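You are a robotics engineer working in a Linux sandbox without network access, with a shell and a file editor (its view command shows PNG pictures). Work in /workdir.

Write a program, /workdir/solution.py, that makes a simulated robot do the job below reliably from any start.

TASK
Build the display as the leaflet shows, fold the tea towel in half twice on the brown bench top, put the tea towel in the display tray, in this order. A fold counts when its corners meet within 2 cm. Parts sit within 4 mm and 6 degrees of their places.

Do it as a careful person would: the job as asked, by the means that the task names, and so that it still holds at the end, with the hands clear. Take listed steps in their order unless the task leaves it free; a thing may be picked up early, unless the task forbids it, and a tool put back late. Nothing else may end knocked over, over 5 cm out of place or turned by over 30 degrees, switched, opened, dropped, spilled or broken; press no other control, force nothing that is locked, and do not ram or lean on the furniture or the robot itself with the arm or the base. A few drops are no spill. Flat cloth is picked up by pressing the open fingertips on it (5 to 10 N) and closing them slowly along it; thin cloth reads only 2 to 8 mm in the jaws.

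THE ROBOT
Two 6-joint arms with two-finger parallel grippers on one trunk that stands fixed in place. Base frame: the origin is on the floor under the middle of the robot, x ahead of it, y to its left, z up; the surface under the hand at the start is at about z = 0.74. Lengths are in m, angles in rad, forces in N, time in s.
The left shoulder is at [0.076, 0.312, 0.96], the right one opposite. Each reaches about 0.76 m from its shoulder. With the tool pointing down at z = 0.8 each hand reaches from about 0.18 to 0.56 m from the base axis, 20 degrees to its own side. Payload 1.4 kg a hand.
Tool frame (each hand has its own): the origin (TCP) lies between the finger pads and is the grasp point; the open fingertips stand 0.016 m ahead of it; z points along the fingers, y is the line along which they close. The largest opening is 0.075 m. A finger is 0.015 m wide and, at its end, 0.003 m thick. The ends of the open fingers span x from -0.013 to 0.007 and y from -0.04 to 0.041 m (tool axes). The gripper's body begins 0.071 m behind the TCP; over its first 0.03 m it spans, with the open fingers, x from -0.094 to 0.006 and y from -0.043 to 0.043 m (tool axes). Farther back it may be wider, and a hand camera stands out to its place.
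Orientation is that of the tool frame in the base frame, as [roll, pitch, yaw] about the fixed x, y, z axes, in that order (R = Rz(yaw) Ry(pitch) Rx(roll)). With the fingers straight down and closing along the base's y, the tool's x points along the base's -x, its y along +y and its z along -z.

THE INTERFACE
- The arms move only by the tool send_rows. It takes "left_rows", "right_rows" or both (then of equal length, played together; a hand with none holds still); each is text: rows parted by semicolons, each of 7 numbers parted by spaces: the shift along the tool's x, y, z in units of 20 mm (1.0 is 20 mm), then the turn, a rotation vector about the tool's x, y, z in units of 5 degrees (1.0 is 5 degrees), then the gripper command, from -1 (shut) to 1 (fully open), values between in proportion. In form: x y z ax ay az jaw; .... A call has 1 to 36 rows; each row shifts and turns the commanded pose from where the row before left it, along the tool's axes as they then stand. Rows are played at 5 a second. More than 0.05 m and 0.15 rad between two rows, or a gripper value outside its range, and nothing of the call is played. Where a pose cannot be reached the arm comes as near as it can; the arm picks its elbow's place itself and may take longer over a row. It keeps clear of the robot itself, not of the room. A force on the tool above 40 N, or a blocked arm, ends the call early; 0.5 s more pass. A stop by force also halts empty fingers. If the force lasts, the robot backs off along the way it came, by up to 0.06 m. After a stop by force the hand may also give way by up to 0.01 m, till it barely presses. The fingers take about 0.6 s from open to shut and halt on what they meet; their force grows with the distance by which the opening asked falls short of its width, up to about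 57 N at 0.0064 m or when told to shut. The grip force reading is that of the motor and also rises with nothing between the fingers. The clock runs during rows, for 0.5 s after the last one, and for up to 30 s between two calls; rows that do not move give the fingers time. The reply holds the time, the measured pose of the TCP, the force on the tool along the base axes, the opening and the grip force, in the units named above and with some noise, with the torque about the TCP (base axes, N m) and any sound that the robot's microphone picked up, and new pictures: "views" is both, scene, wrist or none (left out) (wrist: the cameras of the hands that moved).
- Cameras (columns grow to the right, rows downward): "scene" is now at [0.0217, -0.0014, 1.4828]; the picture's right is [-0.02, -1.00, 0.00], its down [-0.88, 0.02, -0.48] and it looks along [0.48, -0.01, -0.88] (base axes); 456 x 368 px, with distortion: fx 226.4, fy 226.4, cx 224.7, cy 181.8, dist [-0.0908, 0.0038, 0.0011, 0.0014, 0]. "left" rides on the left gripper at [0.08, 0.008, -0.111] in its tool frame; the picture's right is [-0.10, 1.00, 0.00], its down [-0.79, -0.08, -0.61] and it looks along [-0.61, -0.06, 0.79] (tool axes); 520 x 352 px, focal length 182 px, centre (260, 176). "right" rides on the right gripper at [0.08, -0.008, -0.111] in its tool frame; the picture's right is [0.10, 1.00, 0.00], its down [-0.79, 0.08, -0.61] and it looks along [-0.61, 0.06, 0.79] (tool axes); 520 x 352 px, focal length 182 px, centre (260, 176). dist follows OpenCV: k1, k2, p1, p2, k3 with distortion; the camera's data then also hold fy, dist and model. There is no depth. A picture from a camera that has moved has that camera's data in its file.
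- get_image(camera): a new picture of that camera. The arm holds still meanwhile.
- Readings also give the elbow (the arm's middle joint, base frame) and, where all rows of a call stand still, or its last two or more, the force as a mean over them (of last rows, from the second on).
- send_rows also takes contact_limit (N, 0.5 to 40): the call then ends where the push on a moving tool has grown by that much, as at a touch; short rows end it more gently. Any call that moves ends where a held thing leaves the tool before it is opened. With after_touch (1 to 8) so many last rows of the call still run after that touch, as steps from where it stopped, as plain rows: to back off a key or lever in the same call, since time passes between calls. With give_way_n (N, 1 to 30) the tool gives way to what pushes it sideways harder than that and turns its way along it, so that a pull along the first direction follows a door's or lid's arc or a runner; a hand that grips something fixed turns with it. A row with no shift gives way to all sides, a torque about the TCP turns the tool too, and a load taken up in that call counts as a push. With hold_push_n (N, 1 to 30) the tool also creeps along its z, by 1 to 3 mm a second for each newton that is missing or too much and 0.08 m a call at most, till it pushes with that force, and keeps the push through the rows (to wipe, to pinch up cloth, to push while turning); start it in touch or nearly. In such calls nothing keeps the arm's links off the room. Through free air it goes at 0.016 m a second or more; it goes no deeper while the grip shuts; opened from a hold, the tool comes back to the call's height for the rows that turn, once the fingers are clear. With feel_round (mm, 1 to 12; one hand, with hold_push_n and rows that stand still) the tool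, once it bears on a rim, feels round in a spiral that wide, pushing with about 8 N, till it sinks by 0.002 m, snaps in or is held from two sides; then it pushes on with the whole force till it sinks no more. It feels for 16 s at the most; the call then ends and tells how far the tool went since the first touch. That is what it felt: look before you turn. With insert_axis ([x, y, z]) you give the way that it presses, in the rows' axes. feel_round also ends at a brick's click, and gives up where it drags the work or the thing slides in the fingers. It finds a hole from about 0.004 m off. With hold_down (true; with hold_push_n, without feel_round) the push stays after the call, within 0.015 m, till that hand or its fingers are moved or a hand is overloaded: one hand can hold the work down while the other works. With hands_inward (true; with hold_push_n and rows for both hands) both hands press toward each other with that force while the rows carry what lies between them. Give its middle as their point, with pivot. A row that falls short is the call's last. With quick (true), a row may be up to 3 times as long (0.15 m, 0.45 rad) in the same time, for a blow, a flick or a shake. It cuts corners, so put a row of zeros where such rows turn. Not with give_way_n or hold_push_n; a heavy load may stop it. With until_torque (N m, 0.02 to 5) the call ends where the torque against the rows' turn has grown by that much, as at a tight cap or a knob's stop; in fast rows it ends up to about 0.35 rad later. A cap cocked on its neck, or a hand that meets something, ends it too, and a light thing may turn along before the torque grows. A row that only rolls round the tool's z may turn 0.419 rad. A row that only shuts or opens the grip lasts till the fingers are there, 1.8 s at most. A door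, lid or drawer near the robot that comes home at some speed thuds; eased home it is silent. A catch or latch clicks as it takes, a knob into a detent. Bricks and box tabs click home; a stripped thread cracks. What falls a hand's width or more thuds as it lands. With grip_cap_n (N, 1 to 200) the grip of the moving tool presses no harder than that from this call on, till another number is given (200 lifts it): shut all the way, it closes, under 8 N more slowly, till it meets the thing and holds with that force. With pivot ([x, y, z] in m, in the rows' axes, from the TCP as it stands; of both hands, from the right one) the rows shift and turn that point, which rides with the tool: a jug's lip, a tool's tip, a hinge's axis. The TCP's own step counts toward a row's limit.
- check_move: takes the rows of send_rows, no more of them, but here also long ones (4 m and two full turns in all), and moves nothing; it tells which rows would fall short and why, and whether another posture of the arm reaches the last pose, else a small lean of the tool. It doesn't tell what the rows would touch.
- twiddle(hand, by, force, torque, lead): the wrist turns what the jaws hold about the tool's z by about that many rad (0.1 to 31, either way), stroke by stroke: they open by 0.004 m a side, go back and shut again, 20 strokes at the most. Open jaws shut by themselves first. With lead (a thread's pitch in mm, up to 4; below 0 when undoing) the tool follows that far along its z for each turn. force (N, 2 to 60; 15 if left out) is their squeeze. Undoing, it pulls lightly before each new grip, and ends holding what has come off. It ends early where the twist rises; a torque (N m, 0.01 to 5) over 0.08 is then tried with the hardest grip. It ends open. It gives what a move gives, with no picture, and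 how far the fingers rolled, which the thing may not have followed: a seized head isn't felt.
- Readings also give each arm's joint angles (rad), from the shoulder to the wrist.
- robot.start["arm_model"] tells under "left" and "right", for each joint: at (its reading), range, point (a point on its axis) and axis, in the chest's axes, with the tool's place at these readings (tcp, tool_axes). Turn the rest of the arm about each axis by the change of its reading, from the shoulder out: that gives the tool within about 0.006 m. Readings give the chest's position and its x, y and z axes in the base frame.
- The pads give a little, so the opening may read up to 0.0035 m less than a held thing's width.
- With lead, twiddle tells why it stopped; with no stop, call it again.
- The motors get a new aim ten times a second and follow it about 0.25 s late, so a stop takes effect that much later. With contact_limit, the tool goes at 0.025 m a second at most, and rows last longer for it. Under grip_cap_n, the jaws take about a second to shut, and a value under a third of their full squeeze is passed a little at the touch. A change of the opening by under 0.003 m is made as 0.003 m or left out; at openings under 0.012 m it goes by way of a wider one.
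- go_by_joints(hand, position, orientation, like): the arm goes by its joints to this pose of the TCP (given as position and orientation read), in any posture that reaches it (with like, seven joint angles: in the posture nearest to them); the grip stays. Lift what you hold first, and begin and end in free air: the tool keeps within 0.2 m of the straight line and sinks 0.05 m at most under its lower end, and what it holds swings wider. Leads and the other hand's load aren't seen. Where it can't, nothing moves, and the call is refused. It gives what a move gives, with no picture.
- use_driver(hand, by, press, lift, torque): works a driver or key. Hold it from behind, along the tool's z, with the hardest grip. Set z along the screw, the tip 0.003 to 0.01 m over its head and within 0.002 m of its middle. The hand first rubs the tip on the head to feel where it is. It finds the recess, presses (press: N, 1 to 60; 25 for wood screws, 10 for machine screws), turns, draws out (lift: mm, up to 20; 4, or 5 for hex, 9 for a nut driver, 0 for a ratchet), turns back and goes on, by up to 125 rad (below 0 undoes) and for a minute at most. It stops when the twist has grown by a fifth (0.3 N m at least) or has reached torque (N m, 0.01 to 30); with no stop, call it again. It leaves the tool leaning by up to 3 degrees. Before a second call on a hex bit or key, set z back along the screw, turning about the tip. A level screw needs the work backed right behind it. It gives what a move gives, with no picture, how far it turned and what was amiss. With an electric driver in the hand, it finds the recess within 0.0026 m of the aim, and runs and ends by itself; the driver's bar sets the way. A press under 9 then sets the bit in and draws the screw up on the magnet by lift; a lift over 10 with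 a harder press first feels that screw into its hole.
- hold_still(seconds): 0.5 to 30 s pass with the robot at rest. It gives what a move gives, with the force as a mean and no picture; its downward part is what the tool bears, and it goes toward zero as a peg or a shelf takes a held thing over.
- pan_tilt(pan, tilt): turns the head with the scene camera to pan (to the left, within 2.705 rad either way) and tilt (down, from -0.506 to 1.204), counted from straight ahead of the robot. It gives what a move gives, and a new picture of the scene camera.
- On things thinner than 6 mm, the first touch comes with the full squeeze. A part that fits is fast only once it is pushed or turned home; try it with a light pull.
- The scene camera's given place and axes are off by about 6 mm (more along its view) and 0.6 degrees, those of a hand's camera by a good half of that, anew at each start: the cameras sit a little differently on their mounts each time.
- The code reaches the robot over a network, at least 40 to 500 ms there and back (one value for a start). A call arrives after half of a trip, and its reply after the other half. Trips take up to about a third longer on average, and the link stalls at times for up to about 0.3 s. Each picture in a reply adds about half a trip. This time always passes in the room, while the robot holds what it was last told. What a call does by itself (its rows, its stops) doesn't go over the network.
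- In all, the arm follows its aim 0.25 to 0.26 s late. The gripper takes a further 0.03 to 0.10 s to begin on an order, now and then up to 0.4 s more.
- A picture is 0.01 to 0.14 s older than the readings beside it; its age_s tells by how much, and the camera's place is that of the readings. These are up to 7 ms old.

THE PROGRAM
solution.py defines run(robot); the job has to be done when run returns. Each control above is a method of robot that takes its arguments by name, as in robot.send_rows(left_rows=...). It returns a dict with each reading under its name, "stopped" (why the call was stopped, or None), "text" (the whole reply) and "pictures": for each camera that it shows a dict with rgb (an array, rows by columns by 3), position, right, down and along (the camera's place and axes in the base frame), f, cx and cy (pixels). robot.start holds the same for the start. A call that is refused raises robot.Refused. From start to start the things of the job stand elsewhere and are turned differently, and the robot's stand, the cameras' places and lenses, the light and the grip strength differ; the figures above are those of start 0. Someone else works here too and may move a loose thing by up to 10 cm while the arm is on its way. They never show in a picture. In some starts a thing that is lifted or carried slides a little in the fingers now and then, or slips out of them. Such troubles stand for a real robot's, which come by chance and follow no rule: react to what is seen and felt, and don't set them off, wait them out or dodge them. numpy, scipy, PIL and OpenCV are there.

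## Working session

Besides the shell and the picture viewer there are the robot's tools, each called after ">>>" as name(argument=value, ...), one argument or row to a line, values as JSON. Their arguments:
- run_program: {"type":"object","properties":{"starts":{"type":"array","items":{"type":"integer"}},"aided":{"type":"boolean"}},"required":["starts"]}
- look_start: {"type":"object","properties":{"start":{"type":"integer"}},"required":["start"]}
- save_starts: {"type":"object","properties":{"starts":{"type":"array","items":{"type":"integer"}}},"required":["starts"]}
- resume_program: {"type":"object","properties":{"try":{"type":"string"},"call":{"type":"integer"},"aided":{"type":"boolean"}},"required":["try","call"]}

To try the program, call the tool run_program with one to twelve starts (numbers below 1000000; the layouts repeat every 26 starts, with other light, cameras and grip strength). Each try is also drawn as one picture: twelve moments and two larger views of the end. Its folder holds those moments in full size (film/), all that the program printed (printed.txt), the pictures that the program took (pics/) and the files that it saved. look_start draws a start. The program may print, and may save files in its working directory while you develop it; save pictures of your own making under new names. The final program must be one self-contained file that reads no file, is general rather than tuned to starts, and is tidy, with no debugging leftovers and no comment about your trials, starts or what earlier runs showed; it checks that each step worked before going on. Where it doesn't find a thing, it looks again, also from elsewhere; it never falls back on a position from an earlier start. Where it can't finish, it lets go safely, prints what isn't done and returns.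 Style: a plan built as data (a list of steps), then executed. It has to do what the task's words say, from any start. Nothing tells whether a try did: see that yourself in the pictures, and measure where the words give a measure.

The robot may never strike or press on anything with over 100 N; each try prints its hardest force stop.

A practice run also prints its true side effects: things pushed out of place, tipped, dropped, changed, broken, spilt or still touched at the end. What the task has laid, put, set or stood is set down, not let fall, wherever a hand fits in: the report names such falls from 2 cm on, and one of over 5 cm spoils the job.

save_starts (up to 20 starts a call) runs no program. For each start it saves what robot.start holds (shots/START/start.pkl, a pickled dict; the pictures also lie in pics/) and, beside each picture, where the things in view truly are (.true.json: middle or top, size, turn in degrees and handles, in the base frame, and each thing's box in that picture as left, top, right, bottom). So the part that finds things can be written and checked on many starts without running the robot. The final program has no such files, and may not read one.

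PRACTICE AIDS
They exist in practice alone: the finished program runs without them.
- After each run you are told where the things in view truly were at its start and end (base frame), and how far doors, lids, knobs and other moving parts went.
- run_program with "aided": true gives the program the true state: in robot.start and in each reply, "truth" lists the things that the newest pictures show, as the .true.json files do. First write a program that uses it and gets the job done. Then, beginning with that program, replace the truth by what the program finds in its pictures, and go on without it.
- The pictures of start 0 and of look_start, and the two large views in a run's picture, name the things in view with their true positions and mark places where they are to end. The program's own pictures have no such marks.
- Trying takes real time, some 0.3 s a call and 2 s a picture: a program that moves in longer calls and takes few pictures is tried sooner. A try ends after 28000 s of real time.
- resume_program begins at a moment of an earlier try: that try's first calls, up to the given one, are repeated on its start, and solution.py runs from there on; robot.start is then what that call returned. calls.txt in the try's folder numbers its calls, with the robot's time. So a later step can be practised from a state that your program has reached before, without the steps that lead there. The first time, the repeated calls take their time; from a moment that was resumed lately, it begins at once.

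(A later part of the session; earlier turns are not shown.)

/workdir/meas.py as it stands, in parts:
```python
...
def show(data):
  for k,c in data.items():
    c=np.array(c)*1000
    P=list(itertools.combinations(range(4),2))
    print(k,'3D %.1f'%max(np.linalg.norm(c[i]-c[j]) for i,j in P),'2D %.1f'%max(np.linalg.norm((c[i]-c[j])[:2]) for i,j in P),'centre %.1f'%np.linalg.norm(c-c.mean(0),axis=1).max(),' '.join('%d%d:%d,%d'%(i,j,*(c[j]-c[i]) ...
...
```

```bash
cd /workdir; cat > m66.py <<'E'
from meas import show
show({1042:[[0.394,-0.132,0.746],[0.397,-0.119,0.756],[0.407,-0.12,0.748],[0.404,-0.126,0.746]],
1044:[[0.385,-0.113,0.746],[0.387,-0.101,0.756],[0.403,-0.098,0.748],[0.395,-0.111,0.746]],
1049:[[0.385,-0.068,0.746],[0.377,-0.099,0.75],[0.385,-0.091,0.746],[0.396,-0.06,0.746]],
1050:[[0.394,-0.103,0.746],[0.385,-0.102,0.756],[0.395,-0.102,0.749],[0.391,-0.102,0.748]],
1051:[[0.405,-0.082,0.746],[0.381,-0.093,0.755],[0.416,-0.075,0.748],[0.418,-0.079,0.746]],
1053:[[0.382,-0.085,0.746],[0.376,-0.104,0.754],[0.405,-0.095,0.746],[0.358,-0.098,0.746]],
1057:[[0.38,-0.102,0.746],[0.388,-0.102,0.754],[0.406,-0.088,0.746],[0.373,-0.097,0.748]],
1061:[[0.394,-0.112,0.746],[0.387,-0.114,0.754],[0.396,-0.106,0.748],[0.392,-0.108,0.748]],
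1064:[[0.4,-0.079,0.746],[0.358,-0.11,0.755],[0.368,-0.12,0.746],[0.387,-0.108,0.746]],
1065:[[0.428,-0.09,0.746],[0.429,-0.09,0.756],[0.452,-0.086,0.747],[0.454,-0.081,0.746]]})
E
python3 m66.py; cat src/n_display.py
```

```text
1042 3D 17.8 2D 17.7 centre 10.6 01:3,13 02:13,12 03:10,6 12:10,-1 13:7,-7 23:-3,-6
1044 3D 23.5 2D 23.4 centre 13.1 01:2,12 02:18,15 03:10,2 12:16,3 13:8,-10 23:-8,-13
1049 3D 43.6 2D 43.4 centre 22.1 01:-8,-31 02:0,-23 03:11,8 12:8,8 13:19,39 23:11,31
1050 3D 13.5 2D 10.0 centre 8.8 01:-9,1 02:1,1 03:-3,1 12:10,0 13:6,0 23:-4,0
1051 3D 40.6 2D 39.6 centre 27.0 01:-24,-11 02:11,7 03:13,3 12:35,18 13:37,14 23:2,-4
1053 3D 47.1 2D 47.1 centre 24.8 01:-6,-19 02:23,-10 03:-24,-13 12:29,9 13:-18,6 23:-47,-3
1057 3D 34.3 2D 34.2 centre 21.5 01:8,0 02:26,14 03:-7,5 12:18,14 13:-15,5 23:-33,-9
1061 3D 13.5 2D 12.0 centre 8.3 01:-7,-2 02:2,6 03:-2,4 12:9,8 13:5,6 23:-4,-2
1064 3D 53.0 2D 52.2 centre 33.4 01:-42,-31 02:-32,-41 03:-13,-29 12:10,-10 13:29,2 23:19,12
1065 3D 28.4 2D 27.5 centre 14.7 01:1,0 02:24,4 03:26,9 12:23,4 13:25,9 23:2,5


LABEL_DEPTH, POST_DEPTH, SIGN_DEPTH, HOOP_DEPTH = 0.014, 0.022, 0.02, 0.018
SIGN_SEAT = np.array([0, RAIL_Y, RAIL_Z - POST_DEPTH + 0.11 - SIGN_DEPTH])
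HOOP_SEAT = SIGN_SEAT + UP * (0.05 - HOOP_DEPTH)
# How a part can shift in its socket. The posts rock in their holes, and with them the sign.
ROCKING = spread(0, np.array([2.5, 1, 0]))
PLAY = {LABEL: SEATED, POST: SEATED + spread(0, np.array([1.5, 1.5, 0])),
        HOOP: SEATED + spread(0, np.array([0, 0, 2.5])),
        SIGN: SEATED / 3 + doubt_about(UP * (SIGN_DEPTH - 0.11), np.eye(3), ROCKING, pose())}
WATCH_VIEWS = [(heading, tilt, aside) for heading in (-0.9, -0.6, -0.3, 0, 0.3, 0.6) for tilt in (1.1, 0.9, 0.7)
               for aside in (-0.5, 0, 0.5)]


# Ways into a tight socket. A part leans so that one corner dips in, slides to the socket's wall and is stood up
# against that. Each way gives that corner and where it first touches (mm along and across), then its stages: the
# lean along and across and the twist (degrees), and the force along, across and up (N).
ASTRAY = 24
PEG_SEARCH = (0, 3, -3, 6, -6)
PEG_WAY = ((0, 6), (0, -4), [(0, 20, 0, 0, 3, -2), (0, 20, 0, 0, 2, -3), (0, 0, 0, 0, 1.2, -3.5)])
WAYS = {
    POST: PEG_WAY,
    HOOP: PEG_WAY,
    SIGN: ((0, 6), (0, 4), [(0, 20, 0, 0, -2.5, -2), (0, 20, 0, 1.5, -1.2, -2), (0, 20, 0, -1.5, -1.2, -2),
                            (0, 0, 0, 0, -1, -4)]),
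    LABEL: ((35, 6), (-4, -4), [(7, 20, 3, 3, 2.5, -2), (7, 20, 3, 3, 0.6, -2), (0, 20, 3, 1.5, 0.3, -2.5),
                                (0, 20, 0, 0, 2, -2), (0, 0, 0, 0, 1.2, -4)]),
}


class Socket:
    """The place of a part: its pose on the thing that takes it, and how deep it goes in there."""

    def __init__(self, host, point, depth):
        self.host, self.local, self.depth = host, pose(np.array(point) - UP * depth), depth
        self.misses = 0

    @property
    def T(self):
        return self.host.T @ self.local


class Entry:
    """One way of a part into its socket: its turn there, and the directions along and across. A peg that has missed
    its hole seeks it some mm farther along."""

    def __init__(self, socket, shape, turn, along, across):
        self.socket, self.turn, self.axes = socket, pose(R=rz(turn)), np.array([along, across, UP])
        corner, start, stages = WAYS[shape]
        self.corner, self.start = np.array(corner) @ self.axes[:2] / 1000, np.array([*start, 0.0])
        self.leans, self.forces = np.hsplit(np.array(stages, float), 2)
        self.mouth = X_AXIS * PEG_SEARCH[socket.misses % len(PEG_SEARCH)] * (WAYS[shape] is PEG_WAY)

    @property
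    def seat(self):
        return self.socket.T @ self.turn

    def pose(self, lean, at):
        """The part's pose at this lean, with its corner so many mm from the socket's mouth."""
        place = self.corner + UP * self.socket.depth + (self.mouth + at) @ self.axes / 1000
        R = rot(np.cross(*self.axes[:2]) * np.radians(lean[2])) @ rot(np.cross(UP, np.radians(lean) @ self.axes))
        return self.socket.T @ pose(place, R) @ pose(-self.corner) @ self.turn

    def over(self, height):
        return self.pose(self.leans[0], self.start + UP * height)

    def holds(self, T):
        """Whether a part at T sits in the socket."""
        off = inv(self.seat) @ T
        return np.hypot(*off[:2, 3]) < 0.009 and off[2, 3] < 0.004 and off[2, 2] > np.cos(0.14)

    def reached(self, T):
        """Where the corner is, with the part at T."""
        place = apply(inv(self.socket.T) @ T @ inv(self.turn), self.corner)
        return self.axes @ (place - self.corner - UP * self.socket.depth) * 1000 - self.mouth


class Builder(Handler):
    """Moves the tray and fits the parts of the display."""

    def tray_path(self, goal):
        """Poses that slide the tray toward a goal, swerving round the towel and the leaflet."""
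        world = self.world
        outlines = [thing.corners for thing in (world.towel, world.leaflet.known and world.leaflet) if thing]
        return slide_path(on_bench(world.tray.T), goal, TRAY.corners, outlines, 0.02)

    def move_tray(self, goal):
        tray, arm = self.world.tray, self.arm["right"]
        for attempt in range(5):
            self.locate(tray)
            path = self.tray_path(goal)
            distance, angle = gap(tray.T, path[-1])
            if distance + 0.2 * angle < 0.02 + 0.008 * attempt:
                return
            for count in (len(path), len(path) * 2 // 3, len(path) // 3):
                poses = [tray.T] + path[:count][::-3]
                rated = [(min(min(arm.ease(T @ g.T) for T in poses), 0.3) - 0.3 * g.cost, g) for g in TRAY_GRASPS]
                grasp = next((g for ease, g in sorted(rated, key=lambda entry: -entry[0])
                              if ease > 0.03 and self.can_hold("right", tray, g, tray.T, 0.008)
                              and all(self.room("right", arm.solve(T @ g.T), BEAM) > 0.025 for T in poses)), None)
                if grasp:
                    self.drag_tray(grasp, goal, count / len(path))
                    break
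        raise Trouble("the tray does not get to its place")

    def drag_tray(self, grasp, goal, share):
        tray, arm = self.world.tray, self.arm["right"]
        self.come_to("right", tray, grasp)
        self.rig.set_jaws({"right": 0.0}, rows=5)
        path, G = self.tray_path(goal), inv(on_bench(tray.T)) @ arm.tool
        if arm.width > 0.002:
            path = path[:round(len(path) * share)]
            aims = [T @ G for T in path]
            for _ in range(2):
                self.rig.follow({"right": aims}, free=False)
                tray.put(None, on_bench(arm.tool @ inv(G)), STANDING, STANDING)
                if not self.look("right", [tray]) or gap(tray.T, path[-1])[0] > 0.04 or self.rig.stopped:
                    break
                back = inv(on_bench(tray.T))
                aims, G = line(aims[-1], path[-1] @ back @ aims[-1], 0.008, 0.03), back @ arm.tool
            self.rig.move("right", arm.tool, free=False)
        self.let_go("right", grasp.opening, 0.07)
        self.look("right", [tray])

    def set_tray_up(self):
        """Slides the tray to where both hands reach its rail, just right of the towel."""
        x, y, _ = self.world.towel.corners.min(0)
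        self.move_tray(pose([max(0.36, x + 0.09), y - 0.06 - RAIL_Y, BENCH_Z]))

    def entries(self, part, grasp, socket):
        """The entries by which the right hand can bring a part into its socket with this grasp, the best first."""
        arm, count = self.arm["right"], 24 if part.shape is POST else 2
        obstacles = self.obstacles("right", [part], other_arm=False)

        def awkward(turn):
            T = socket.T @ pose(R=rz(turn)) @ grasp.T
            return -arm.comfort(T) - 0.25 * T[1, 2]

        for turn in sorted(np.arange(count) * 2 * np.pi / count, key=awkward)[:8]:
            if not self.can_hold("right", part, grasp, socket.T @ pose(R=rz(turn)), 0.003, True):
                continue
            if part.shape in (POST, HOOP):
                closing = unit(rz(turn) @ grasp.T[:3, 1] * (1, 1, 0))
                ways = [(np.cross(closing, UP), s * closing) for s in (1, -1)]
            else:
                ways = [(a * X_AXIS, b * Y_AXIS) for a in (1, -1) for b in (1, -1)]
            entries = [Entry(socket, part.shape, turn, *axes) for axes in ways]
            for entry in sorted(entries, key=lambda e: (e.over(0) @ grasp.T)[2, 2] - arm.comfort(e.over(0) @ grasp.T)):
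                tools = [entry.pose(lean, -UP * 5) @ grasp.T for lean in np.unique(entry.leans, axis=0)]
                if self.can_lift("right", entry.over(0) @ grasp.T, 0.025) and all(
                        self.fits("right", T, obstacles, 0.004, width=grasp.width, load=False) for T in tools):
                    yield entry

    def holds(self, part, T):
        """The ways in which a part can be picked up from T."""
        sides = [side for side, s in SIDE.items() if s * T[1, 3] < 0.16 or self.care < 0.3]
        holds = [(side, g) for side in sides for g in GRASPS[part.shape]
                 if self.can_lift(side, T @ g.aim, 0.035) and self.can_hold(side, part, g, T)]
        return sorted(holds, key=lambda hold: hold[1].cost - 2 * min(0.25, self.arm[hold[0]].ease(T @ hold[1].aim)))

    def relay_places(self, part, rest):
        """Free poses between the arms at which a part can be set down and taken up again."""
        near = self.world.towel.corners[:, 0].min() + 0.02 + 0.3 * np.ptp(part.shape.corners, axis=0).max()
        others = self.others(part)
        for yaw in np.radians([0, 180, 25, -25, 155, 205, 55, -55, 125, 235, 90, 270]):
            for dx, y in ((0, 0), (0, 0.07), (0, -0.07), (0.06, 0)):
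                T = pose([max(0.33, near) + dx, y, BENCH_Z + 0.001], rz(yaw)) @ rest
                if clearance(placed(part.shape.solids, T), others) >= 0.03:
                    yield T

    def put_down(self, side, part):
        """Sets a part down between the arms in any way that the hand can, the steadiest first."""
        grasp, shape = Grasp(inv(part.local), self.arm[side].width), part.shape
        rests = {POST: [FLAT[0] @ rz(k * np.pi / 6) for k in range(12)], HOOP: FLAT}.get(shape, (np.eye(3), *FLAT))
        for self.care, tilt in product((1.0, 0.3), (0, 0.12, -0.12, 0.25, -0.25, 0.6, -0.6, 1.0, -1.0)):
            for R in [R @ rot(axis * tilt) for R in rests for axis in (grasp.T[:3, 1], grasp.T[:3, 0])]:
                for T in self.relay_places(part, pose(-UP * (shape.corners @ R[2]).min(), R)):
                    if self.can_hold(side, part, grasp, T, leaving=True) and self.can_lift(side, T @ grasp.T, 0.04):
                        self.set_down(side, part, T)
                        return part.lose()

    def way_on(self, part, holds, socket):
        """The best of these holds for getting a part to its socket, and the move that follows it; or None."""
        turns = (0,) if self.holder(part) == "right" or self.care < 0.3 else np.array([0, -0.06, 0.06]) * self.care
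        fitting = cache(lambda grasp: all(any(self.entries(part, grasp.turned(turn), socket)) for turn in turns))
        for side, grasp in holds:
            if side == "right" and (grasp.cost < 0.3 or part.shape in (POST, HOOP)) and fitting(grasp):
                return side, grasp, (self.insert, part, socket)
        if part.shape in (LABEL, SIGN):
            finals = [g for g in GRASPS[part.shape] if g.cost < 0.3 and fitting(g)]
            places = [T for T in self.relay_places(part, pose())
                      if any(self.can_hold("right", part, g, T) for g in finals)]
            for side, grasp in holds:
                for T in places:
                    if self.can_hold(side, part, grasp, T, leaving=True) and self.can_lift(side, T @ grasp.T, 0.04):
                        return side, grasp, (self.set_down, side, part, T)
        pairs = [(grasp, final) for side, grasp in holds if side == "left" for final in GRASPS[part.shape]
                 if final.cost < 1.3 and np.linalg.norm((grasp.T - final.T) @ (0, 0, PAD, 1)) > 0.012]
        for margin in (0.015, 0.007):
            for grasp, final in sorted(pairs, key=lambda pair: pair[0].cost + pair[1].cost):
                if fitting(final) and self.hands_clear(grasp, final, margin * max(self.care, 0.4)):
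                    T = self.meeting(part, grasp, final)
                    if T is not None:
                        return "left", grasp, (self.hand_over, part, final, T)
        return None

    def fit(self, part, socket):
        """Brings a part from wherever it is into its socket."""
        for _ in range(14):
            side = self.holder(part)
            if not side:
                self.locate(part)
                if part.parent is socket.host:
                    return
            for self.care in (1.0, 0.5, 0.15):
                holds = [(side, Grasp(inv(part.local), self.arm[side].width))] if side else self.holds(part, part.T)
                way = self.way_on(part, holds, socket)
                if way:
                    break
            else:
                if side:
                    self.put_down(side, part)
                raise Trouble(f"no way to get the {part.name} to its place")
            if side:
                way[2][0](*way[2][1:])
            else:
                self.pick(way[0], part, way[1])
        raise Trouble(f"the {part.name} does not get to its place")

    def watch_poses(self, part, entry):
        """Two poses from which the left camera sees a part over its socket from two sides, the better one last."""
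        left, right = self.arm["left"], self.arm["right"]
        tool, mouth = entry.seat @ inv(part.local), entry.seat[:3, 3] + UP * entry.socket.depth
        busy = [s for P in (shifted(tool, UP * 0.03), tool, drawn_back(tool, 0.04))
                for s in right.solids(right.need(P), right.width + LOOSE)]
        fixed = right.solids(right.q, right.width) + self.others(part)
        edges = apply(part.T, part.shape.edges[:, :3])
        marks, rated = edges[edges[:, 2] < part.middle[2]], []
        obstacles, outward = self.obstacles("left") + busy, heading_of(mouth - arm_base("left"))
        for heading, tilt, aside in WATCH_VIEWS:
            poses = (viewpoint(mouth, far, outward + heading, tilt, aside) for far in np.arange(0.19, 0.44, 0.04))
            P = next((P for P in poses if self.fits("left", P, obstacles, 0.03)), None)
            if P is None:
                continue
            eye = (P @ left.camera.local)[:3, 3]
            screens = [(s, Q, 0.002) for s, Q in fixed + fingers(P, OPENING)]
            sight = unit(mouth - eye)
            rated.append((0.3 * abs(sight @ right.tool[:3, 1]) + 0.8 * min(-sight[2], 0.45) - 0.1 * abs(aside)
                          - hidden(eye, marks, screens).mean() - 2 * np.linalg.norm(eye - mouth), sight, P))
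        if not rated:
            raise Trouble(f"the left camera gets no view of the {part.name}'s place")
        best = max(rated, key=lambda view: view[0])
        other = max(rated, key=lambda view: view[0] + np.linalg.norm(np.cross(view[1], best[1])))
        return [other[2], best[2]][other is best:]

    def insert(self, part, socket):
        arm, world = self.arm["right"], self.world
        entries = list(islice(self.entries(part, Grasp(inv(part.local), arm.width), socket), 1 + socket.misses % 4))
        entry = entries[socket.misses % 4 % len(entries)]
        display = [thing for thing in world.things if world.tray in (thing, thing.parent)]
        with suppress(Missing):
            self.confirm("scene", world.tray)
        self.make_way("left", socket.T[:3, 3])
        self.open_hand("left")
        self.carry_to("right", part, entry.over(15))
        with suppress(Missing):
            self.confirm("right", world.tray)
        seen = self.look("right", display[1:])
        for P in self.watch_poses(part, entry):
            self.go("left", P)
            seen += self.look("left", display + [part])
        seen += self.look("right", display + [part])
        self.check_width("right", part)
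        if socket.host not in seen:
            raise Trouble(f"the {socket.host.name} is not where it was")
        if np.dot(gap(part.T, entry.over(15)), (1, 0.1)) > 0.035:
            return
        home = self.slide_in(part, entry)
        if home and part.shape in (SIGN, HOOP):
            upright = shifted(entry.seat, (part.T - entry.seat)[:3, 3] * UP)
            self.rig.move("right", upright @ inv(part.local), 0.003, 0.02, free=False)
            world.belief.forget(world.sign, PLAY[SIGN], 1.0)
        elif home:
            world.tray.local = shifted(world.tray.T, (part.T - entry.seat)[:3, 3] * (0.7, 0.7, 0))
            self.rig.move("right", arm.tool, free=False)
        world.belief.forget(world.tray, STANDING / 3, 1.0)
        world.belief.forget(part, part.play / 3, 1.0)
        if not (home and part in self.look_twice(display + [part]) and entry.holds(part.T)):
            socket.misses += 1
            self.rig.move("right", shifted(arm.tool, UP * (0.015 - entry.reached(part.T)[2] / 1000)), 0.003, free=False)
            return
        part.put(socket.host, entry.seat, PLAY[part.shape], PLAY[part.shape])
        self.let_go("right", arm.width + LOOSE)
        if part not in self.look_twice(display + [part]):
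            raise Trouble(f"the {part.name} has not stayed in its place")

    def display_true(self):
        """Whether a close look from two sides shows the sign upright, and the hoop on it and in line with it."""
        world, seen = self.world, []
        self.locate(world.tray)
        for part in (world.sign, world.hoop):
            world.belief.forget(part, part.play, 1.0)
        for heading in (0.7, -0.7):
            side = self.look_closely(world.sign.middle, [(0.26, heading * share, 0.55) for share in (1, 0.5, 0)])
            seen += self.look(side, [world.tray, world.sign, world.hoop])
        if world.sign not in seen:
            raise Trouble("the sign is not to be seen on its posts")
        off = inv(world.tray.T @ pose(HOOP_SEAT)) @ world.hoop.T
        return np.hypot(*apply(off, HOOP.middle)[:2]) < 0.0045 and abs(off[1, 0]) < 0.09

    def true_up(self, anyway=False):
        """Stands the sign upright and turns the hoop into line, by gripping the hoop just where it belongs."""
        world = self.world
        for attempt in range(3):
            if (attempt or not anyway) and self.display_true():
                return
            seat, self.care = world.tray.T @ pose(HOOP_SEAT), 1.0
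            holds = [(side, g) for side, g in self.holds(world.hoop, seat) if g.cost < 0.3 and g.width < 0.01]
            if not holds:
                raise Trouble("the hoop is out of reach")
            side, grasp = holds[0]
            self.make_way(OTHER[side], seat[:3, 3])
            self.open_hand(side, 0.045)
            self.go(side, self.stand_off(side, seat @ grasp.T, 0.07))
            self.confirm(side, world.tray)
            seat = world.tray.T @ pose(HOOP_SEAT)
            self.rig.move(side, seat @ grasp.T, 0.008)
            self.rig.settle({side: seat @ grasp.T}, 0.001, 3)
            self.rig.set_jaws({side: 0.0}, rows=10)
            self.let_go(side, 0.03)
            for part, place in ((world.sign, SIGN_SEAT), (world.hoop, HOOP_SEAT)):
                part.put(part.parent, world.tray.T @ pose(place), part.play / 4, part.play)
        raise Trouble("the display does not stand true")

    def look_twice(self, things):
        return self.look("right", things) + self.look("left", things)

    def press(self, part, entry, stops):
        """Moves the part through leans, places of its corner and forces there. Returns where the corner gets to."""
        arm, path = self.arm["right"], []
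        for lean, at, force in stops:
            T = entry.pose(lean, at)
            corner = apply(T @ inv(entry.turn), entry.corner)
            path.append(arm.pressing(T @ inv(part.local), corner, entry.socket.T[:3, :3] @ (force @ entry.axes)))
        if not (self.rig.track({"right": path}, free=False) and arm.aim_known):
            raise Trouble(f"the {part.name} cannot be led to its place")
        return entry.reached(part.T)

    def slide_in(self, part, entry):
        """Feels a part into its socket. Returns whether the hand has gone all the way."""
        lean, force, depth = entry.leans[0], -1.5 * UP, entry.socket.depth * 1000
        kept = np.array([part.shape is LABEL, 1, 1])
        self.rig.move("right", entry.over(6) @ inv(part.local), 0.005)
        self.rig.settle({"right": entry.over(6) @ inv(part.local)}, 0.0015, 2)
        self.check_width("right", part)
        at = self.press(part, entry, [(lean, entry.start + UP * z, force * (z < 0)) for z in (3, 0, -1)])
        for next_lean, next_force in zip(entry.leans, entry.forces):
            count = 3 + int(np.abs(next_lean - lean).max() / 2.5)
            at = self.press(part, entry, [(lean + (next_lean - lean) * k / count, at * kept,
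                                           force + (next_force - force) * min(1, k / 3)) for k in range(1, count + 1)])
            lean, force = next_lean, next_force
            if abs(at[1]) > ASTRAY:
                return False
        for _ in range(4):
            if at[2] < 1 - depth or np.hypot(*at[:2]) > ASTRAY:
                break
            before, at = at, self.press(part, entry, [(lean, at * kept - UP * z, -4 * UP) for z in (1, 2, 3)])
            if at[2] > before[2] - 1.5:
                break
        return at[2] < 4 - depth and abs(at[1]) <= ASTRAY
```

```bash
cd /workdir && cat src/m_hands.py; sed -n 1,200p src/l_grasps.py | head -150
```

```text
GRIPPED = spread(np.array([2.5, 0.4, 2.5]), np.array([1.2, 2.5, 1.2]))
SLIDING = spread(np.array([5, 0.4, 6]), np.array([2, 9, 2]))
LOOSE = 0.012


class Handler(Surveyor):
    """Picks things up, hands them over and sets them down. Fingers that were stopped too wide may have met those of
    the other hand; `berth` is how much farther from these they then take hold."""

    berth = 0.0

    def holder(self, thing):
        return next((side for side in SIDE if thing in self.held(side)), None)

    def can_hold(self, side, thing, grasp, T, margin=0.007, leaving=False):
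        """Whether a hand can come to a thing at T for this grasp, or else leave it there."""
        G, width = (grasp.T, min(OPENING, grasp.width + LOOSE)) if leaving else (grasp.aim, grasp.opening)
        poses = [drawn_back(T @ G, back) for back in (0, 0.04)]
        if min(self.arm[side].ease(P) for P in poses) < 0.1 * self.care:
            return False
        obstacles = self.obstacles(side, [thing], other_arm=False)
        return all(self.fits(side, P, obstacles, margin, width=width, load=False) for P in poses)

    def can_lift(self, side, T, height):
        return self.arm[side].ease(shifted(T, UP * height)) > 0.03

    def grip(self, side, thing, grasp):
        """Shuts the fingers on a thing, which from then on rides with the hand."""
        arm = self.arm[side]
        self.rig.set_jaws({side: 0.0}, rows=2 + int((grasp.opening - grasp.width) / 0.008))
        excess = arm.width - grasp.width
        self.berth = min(self.berth + 0.005, 0.01) * (excess >= 0.004)
        if not -0.005 < excess < 0.004:
            self.let_go(side, grasp.opening)
            if thing.shape in LETTERING and not self.holder(thing):
                thing.lose()
            raise Trouble(f"the {side} hand missed the {thing.name}")
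        G = grasp.T @ inv(thing.T @ grasp.aim) @ arm.tool
        R = G[:3, :3]
        axis = np.cross(R[:, 1], grasp.T[:3, 1])
        G = pose(G[:3, 3] - grasp.T[:3, 1] * ((G[:3, 3] - grasp.T[:3, 3]) @ grasp.T[:3, 1]), rot(axis) @ R)
        T, pads = arm.tool @ inv(G), apply(arm.tool, UP * PAD)
        thing.put(arm.hand, T, *(doubt_about(pads, arm.tool[:3, :3], doubt, T) for doubt in (GRIPPED, SLIDING)))
        arm.holding = arm.width

    def open_hand(self, side, opening=OPENING, rows=1):
        for _ in range(3):
            if abs(self.arm[side].width - opening) < 0.004 or self.rig.set_jaws({side: opening}, rows, 4 - rows // 2):
                return

    def let_go(self, side, opening, back=0.05):
        """Opens the fingers and draws the hand away from where it held."""
        arm = self.arm[side]
        self.open_hand(side, opening, 4)
        self.rig.move(side, drawn_back(arm.tool, back), 0.012, free=arm.aim_known)

    def come_to(self, side, thing, grasp):
        """Brings the open fingers round a thing, watching it on the way."""
        self.open_hand(side, grasp.opening)
        for _ in range(3):
            before = thing.T
            self.go(side, self.stand_off(side, before @ grasp.aim, 0.07))
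            self.confirm(side, thing)
            if gap(before, thing.T)[0] < 0.015:
                break
        if not self.fits(side, thing.T @ grasp.aim, self.obstacles(side, [thing], False), 0, 0, width=grasp.opening):
            raise Trouble(f"the {thing.name} is not to be had this way")
        self.rig.move(side, drawn_back(thing.T @ grasp.aim, 0.035), 0.012)
        self.confirm(side, thing)
        self.rig.settle({side: drawn_back(thing.T @ grasp.aim, 0.035)}, 0.0015 if grasp.opening < OPENING else 0.0007)
        self.rig.move(side, thing.T @ grasp.aim, 0.008)
        self.rig.settle({side: thing.T @ grasp.aim}, 0.0015, 2)

    def stand_off(self, side, T, farthest):
        """The pose drawn back along the fingers, as far as there is room."""
        obstacles = self.obstacles(side)
        poses = [drawn_back(T, back) for back in np.arange(farthest, 0.04, -0.01)]
        return next((P for P in poses if self.fits(side, P, obstacles, 0.006)), drawn_back(T, 0.04))

    def pick(self, side, thing, grasp):
        arm, height = self.arm[side], 0.04
        self.make_way(OTHER[side], thing.middle)
        self.come_to(side, thing, grasp)
        self.grip(side, thing, grasp)
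        self.rig.move(side, shifted(arm.tool, UP * height), 0.006)
        self.check_hold(side, thing)

    def check_width(self, side, thing):
        if self.arm[side].width < max(self.arm[side].holding - 0.004, 0.002):
            raise Trouble(f"the {thing.name} has slipped in the fingers")

    def check_hold(self, side, thing):
        """Makes sure that a thing is still in the fingers, and sees how it sits there."""
        self.check_width(side, thing)
        self.look(side, [thing])

    def carry_to(self, side, thing, T):
        self.go(side, T @ inv(thing.local))
        self.check_hold(side, thing)

    def set_down(self, side, thing, T):
        arm = self.arm[side]
        self.make_way(OTHER[side], T[:3, 3])
        self.carry_to(side, thing, shifted(T, UP * 0.03))
        self.rig.move(side, shifted(T, UP * 0.008) @ inv(thing.local), 0.008)
        self.rig.settle({side: shifted(T, UP * 0.008) @ inv(thing.local)}, 0.0015, 2)
        self.rig.move(side, shifted(T, -UP * 0.006) @ inv(thing.local), 0.003, free=False)
        T, opening = shifted(T, (thing.T - T)[:3, 3] * (1, 1, 0)), min(OPENING, arm.width + 0.026)
        thing.put(None, T, *(doubt_about(T[:3, 3], np.eye(3), doubt, T) for doubt in (UNEVEN, STANDING + UNEVEN)))
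        self.let_go(side, opening)
        self.look(side, [thing])

    def hands_clear(self, given, taken, margin):
        """Whether the right hand can come to, and the left one leave, a thing that both hold in these ways."""
        stages = ((0, given.width, 0, taken.opening), (0, given.opening, 0, taken.width),
                  (0, given.width, 0.035, taken.opening), (0.035, given.opening, 0, taken.width))
        return all(clearance(hand_solids("left", drawn_back(given.T, a), wa),
                             hand_solids("right", drawn_back(taken.T, b), wb), margin) >= margin
                   for a, wa, b, wb in stages)

    def meeting(self, thing, given, taken):
        """A pose in the air at which a thing can pass from the left hand to the right one, or None."""
        grasps, rated = {"left": given, "right": taken}, []
        for k, R in enumerate(Rotation.random(600, 0).as_matrix()):
            T = pose(np.array([0.34 + 0.04 * (k % 3), 0, 0.88 + 0.04 * (k % 2)]) - R @ thing.shape.middle, R)
            if all(self.arm[side].ease(T @ g.T) > 0.15 * self.care for side, g in grasps.items()):
                rated.append((sum(self.arm[side].comfort(T @ g.T) for side, g in grasps.items()) + 0.1 * R[2, 2], T))
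        for _, T in sorted(rated, key=lambda entry: -entry[0])[:6]:
            if all(self.can_hold(side, thing, g, T, 0.025) for side, g in grasps.items()):
                left, right = (self.arm[s].solids(self.arm[s].solve(T @ g.T), g.opening) for s, g in grasps.items())
                if min(clearance(left[-4:], right), clearance(left, right[-4:])) > 0.012 + 0.013 * self.care:
                    return T
        return None

    def hand_over(self, thing, taken, T):
        """Passes a thing from the left hand to the right one."""
        left = self.arm["left"]
        self.make_way("right", T[:3, 3])
        self.carry_to("left", thing, T)
        if thing.shape is HOOP:
            self.world.belief.forget(thing, thing.play, 1.0)
            self.world.see(self.face("right", thing), thing)
        if np.dot(gap(thing.T, T), (1, 0.04)) > 0.018:
            return
        opening = min(OPENING, left.width + 0.026)
        away = (UP * PAD - apply(inv(thing.local @ taken.T), UP * PAD)) * (1, 0, 1)
        taken = Grasp(taken.T @ pose(away * self.berth / max(0.01, np.linalg.norm(away))), taken.width)
        self.come_to("right", thing, taken)
        self.grip("right", thing, taken)
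        self.let_go("left", opening, 0.06)
        self.check_hold("right", thing)


PAD = 0.011
X_AXIS, Y_AXIS = np.eye(3)[:2]


class Grasp:
    """A way to hold a shape: the tool's pose in the shape's frame, the width held, and how awkward it is."""

    def __init__(self, T, width, cost=0.0):
        self.T, self.width, self.cost = T, width, cost
        self.aim, self.opening = T, min(OPENING, width + 0.026)

    def turned(self, angle):
        """This grasp after the thing has turned between the pads."""
        return Grasp(self.T @ pose(UP * PAD, ry(angle)) @ pose(-UP * PAD), self.width)

    def askew(self, angle, opening):
        """This grasp begun at an angle, for a thing that turns into it as the fingers shut."""
        grasp = Grasp(self.T, self.width, self.cost + 1.5 + abs(angle))
        grasp.aim, grasp.opening = pose(R=rz(angle)) @ self.T, opening
        return grasp


def fan(point, closing, approach, tilts, width, cost):
    """Grasps with the pads at a point and the camera to either side, tilted (degrees) about the closing line."""
    out = []
    for y in (closing, -closing):
        for tilt in np.radians(tilts):
            z = rot(-y * tilt) @ approach
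            T = pose(point - z * PAD, np.column_stack([np.cross(y, z), y, z]))
            out.append(Grasp(T, width, cost + 0.3 * (tilt - 0.05) ** 2))
    return out


def board_grasps(thickness, height, aside):
    """Across a board's faces from above, and across its height for when it lies flat."""
    out = [g for x in (0, -aside, aside)
           for g in fan((x, 0, height - 0.016), Y_AXIS, -UP, range(-45, 76, 15), thickness, 0.5 * bool(x))]
    return out + [g for x in (-aside, aside) for s in (-1, 1)
                  for g in fan((x, s * (thickness / 2 - 0.008), height / 2), UP, s * Y_AXIS,
                               range(-30, 46, 15), height, 1.0)]


def all_grasps():
    label = board_grasps(0.012, 0.046, 0.022) + fan((0, 0, 0.03), X_AXIS, -UP, range(-30, 151, 15), 0.07, 3.5)
    label += [g.askew(angle, OPENING) for g in fan((0, 0, 0.026), Y_AXIS, -UP, (30, 45, 60, 75), 0.012, 0.0)
              for angle in (-1.0, -0.7, -0.4, 0.4, 0.7, 1.0)]
    post = [g for a in np.arange(12) * np.pi / 12 for z, tilts in ((0.097, (0, 30, 50, 70, 90, -90)), (0.06, (-55,)))
            for g in fan((0, 0, z), rz(a) @ X_AXIS, -UP, tilts, 2 * DOWEL, 0.0)]
    hoop = fan((0, 0, 0.057), X_AXIS, -UP, range(-90, 91, 15), 0.062, 0.4)
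    for a in np.radians(np.arange(-90, 91, 22.5)):
        hoop += fan(UP * 0.057 + ry(a) @ UP * 0.016, Y_AXIS, -ry(a) @ UP, (-20, 0, 20), 0.008, 0.15 * a * a)
    hoop += [g.askew(angle, 0.06) for g in hoop if g.cost < 0.3 for angle in (-0.6, -0.35, 0.35, 0.6)]
    grasps = {LABEL: label, SIGN: board_grasps(0.02, 0.05, 0.035), POST: post, HOOP: hoop}
    return {shape: sorted((g for g in some if clearance(placed(PALM, g.T), placed(shape.solids, pose())) > 0.005),
                          key=lambda g: g.cost) for shape, some in grasps.items()}


GRASPS = all_grasps()
TRAY_GRASPS = [g for point, closing, width in
               [((x, y, 0.018), X_AXIS, 0.006) for x in (-0.1145, 0.1145) for y in (-0.08, 0, 0.07)]
               + [((x, -0.159, 0.018), Y_AXIS, 0.006) for x in (-0.05, 0.05)]
               for g in fan(point, closing, -UP, range(-30, 46, 15), width, 0.0)]
```

View /workdir/runs/066_start1046/film.png

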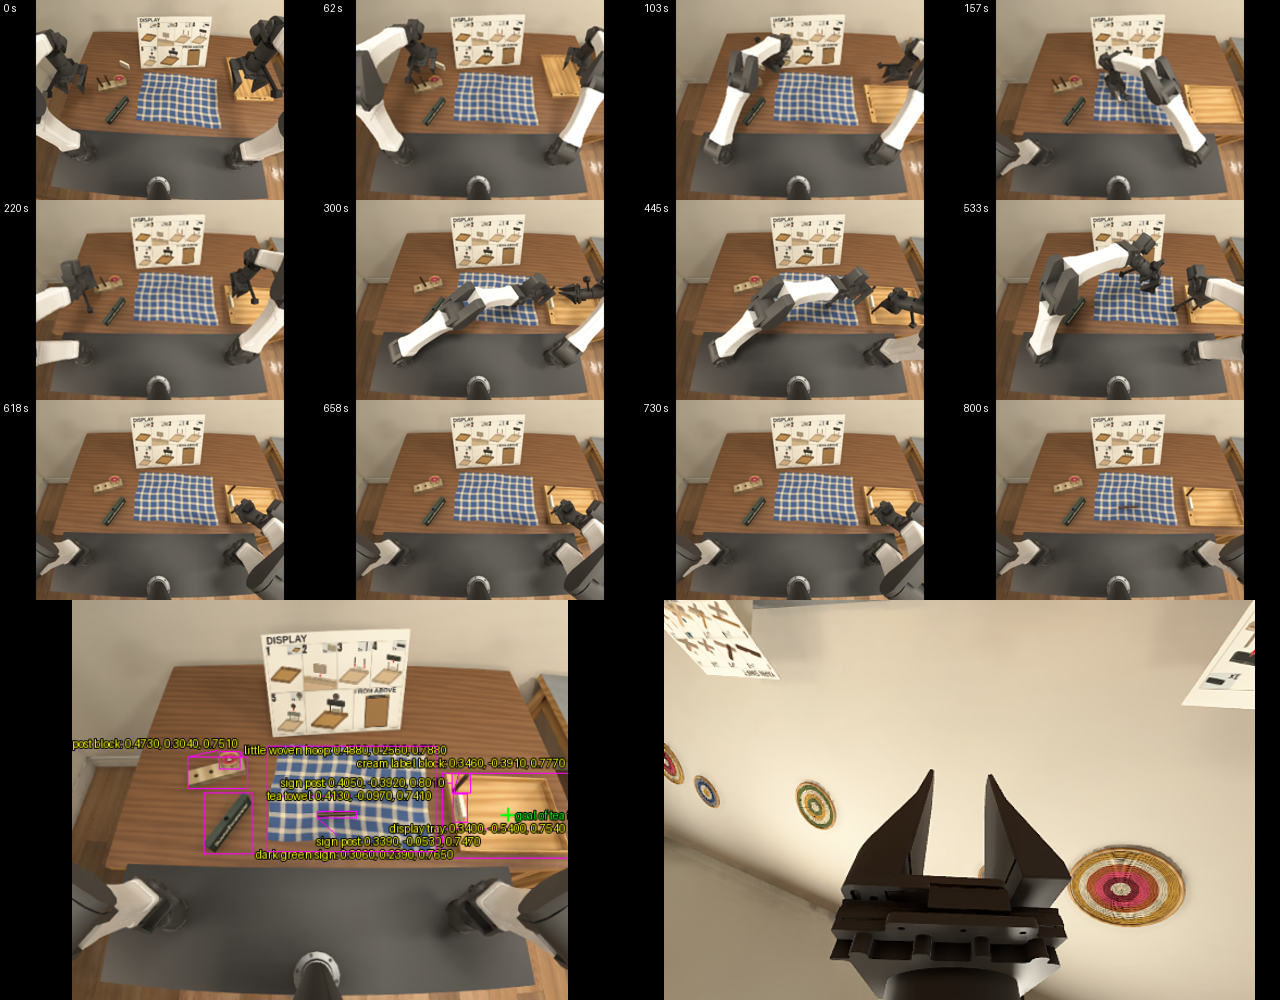

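View /workdir/runs/066_start1055/film.png

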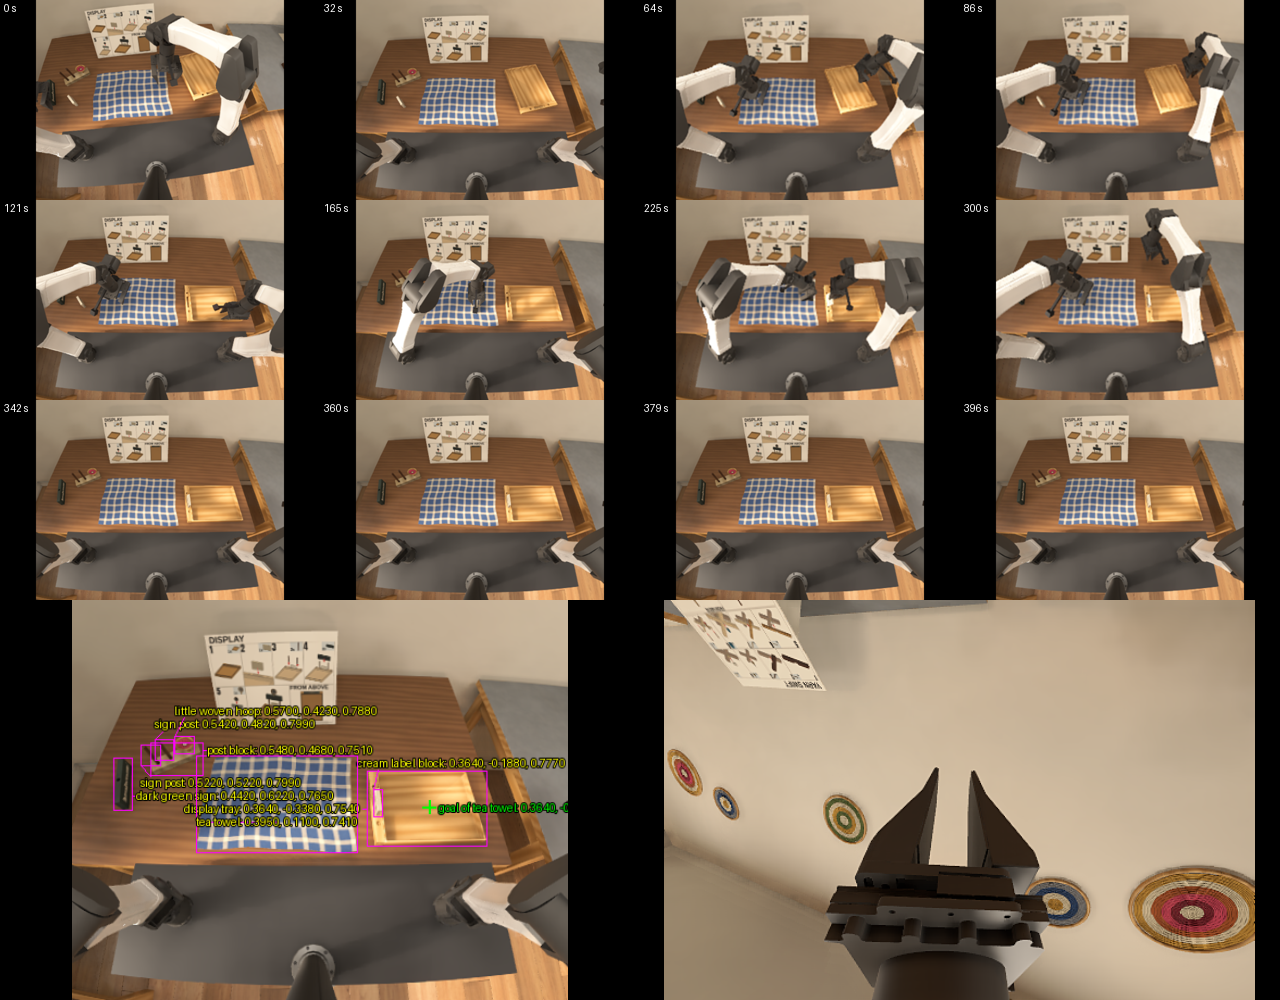

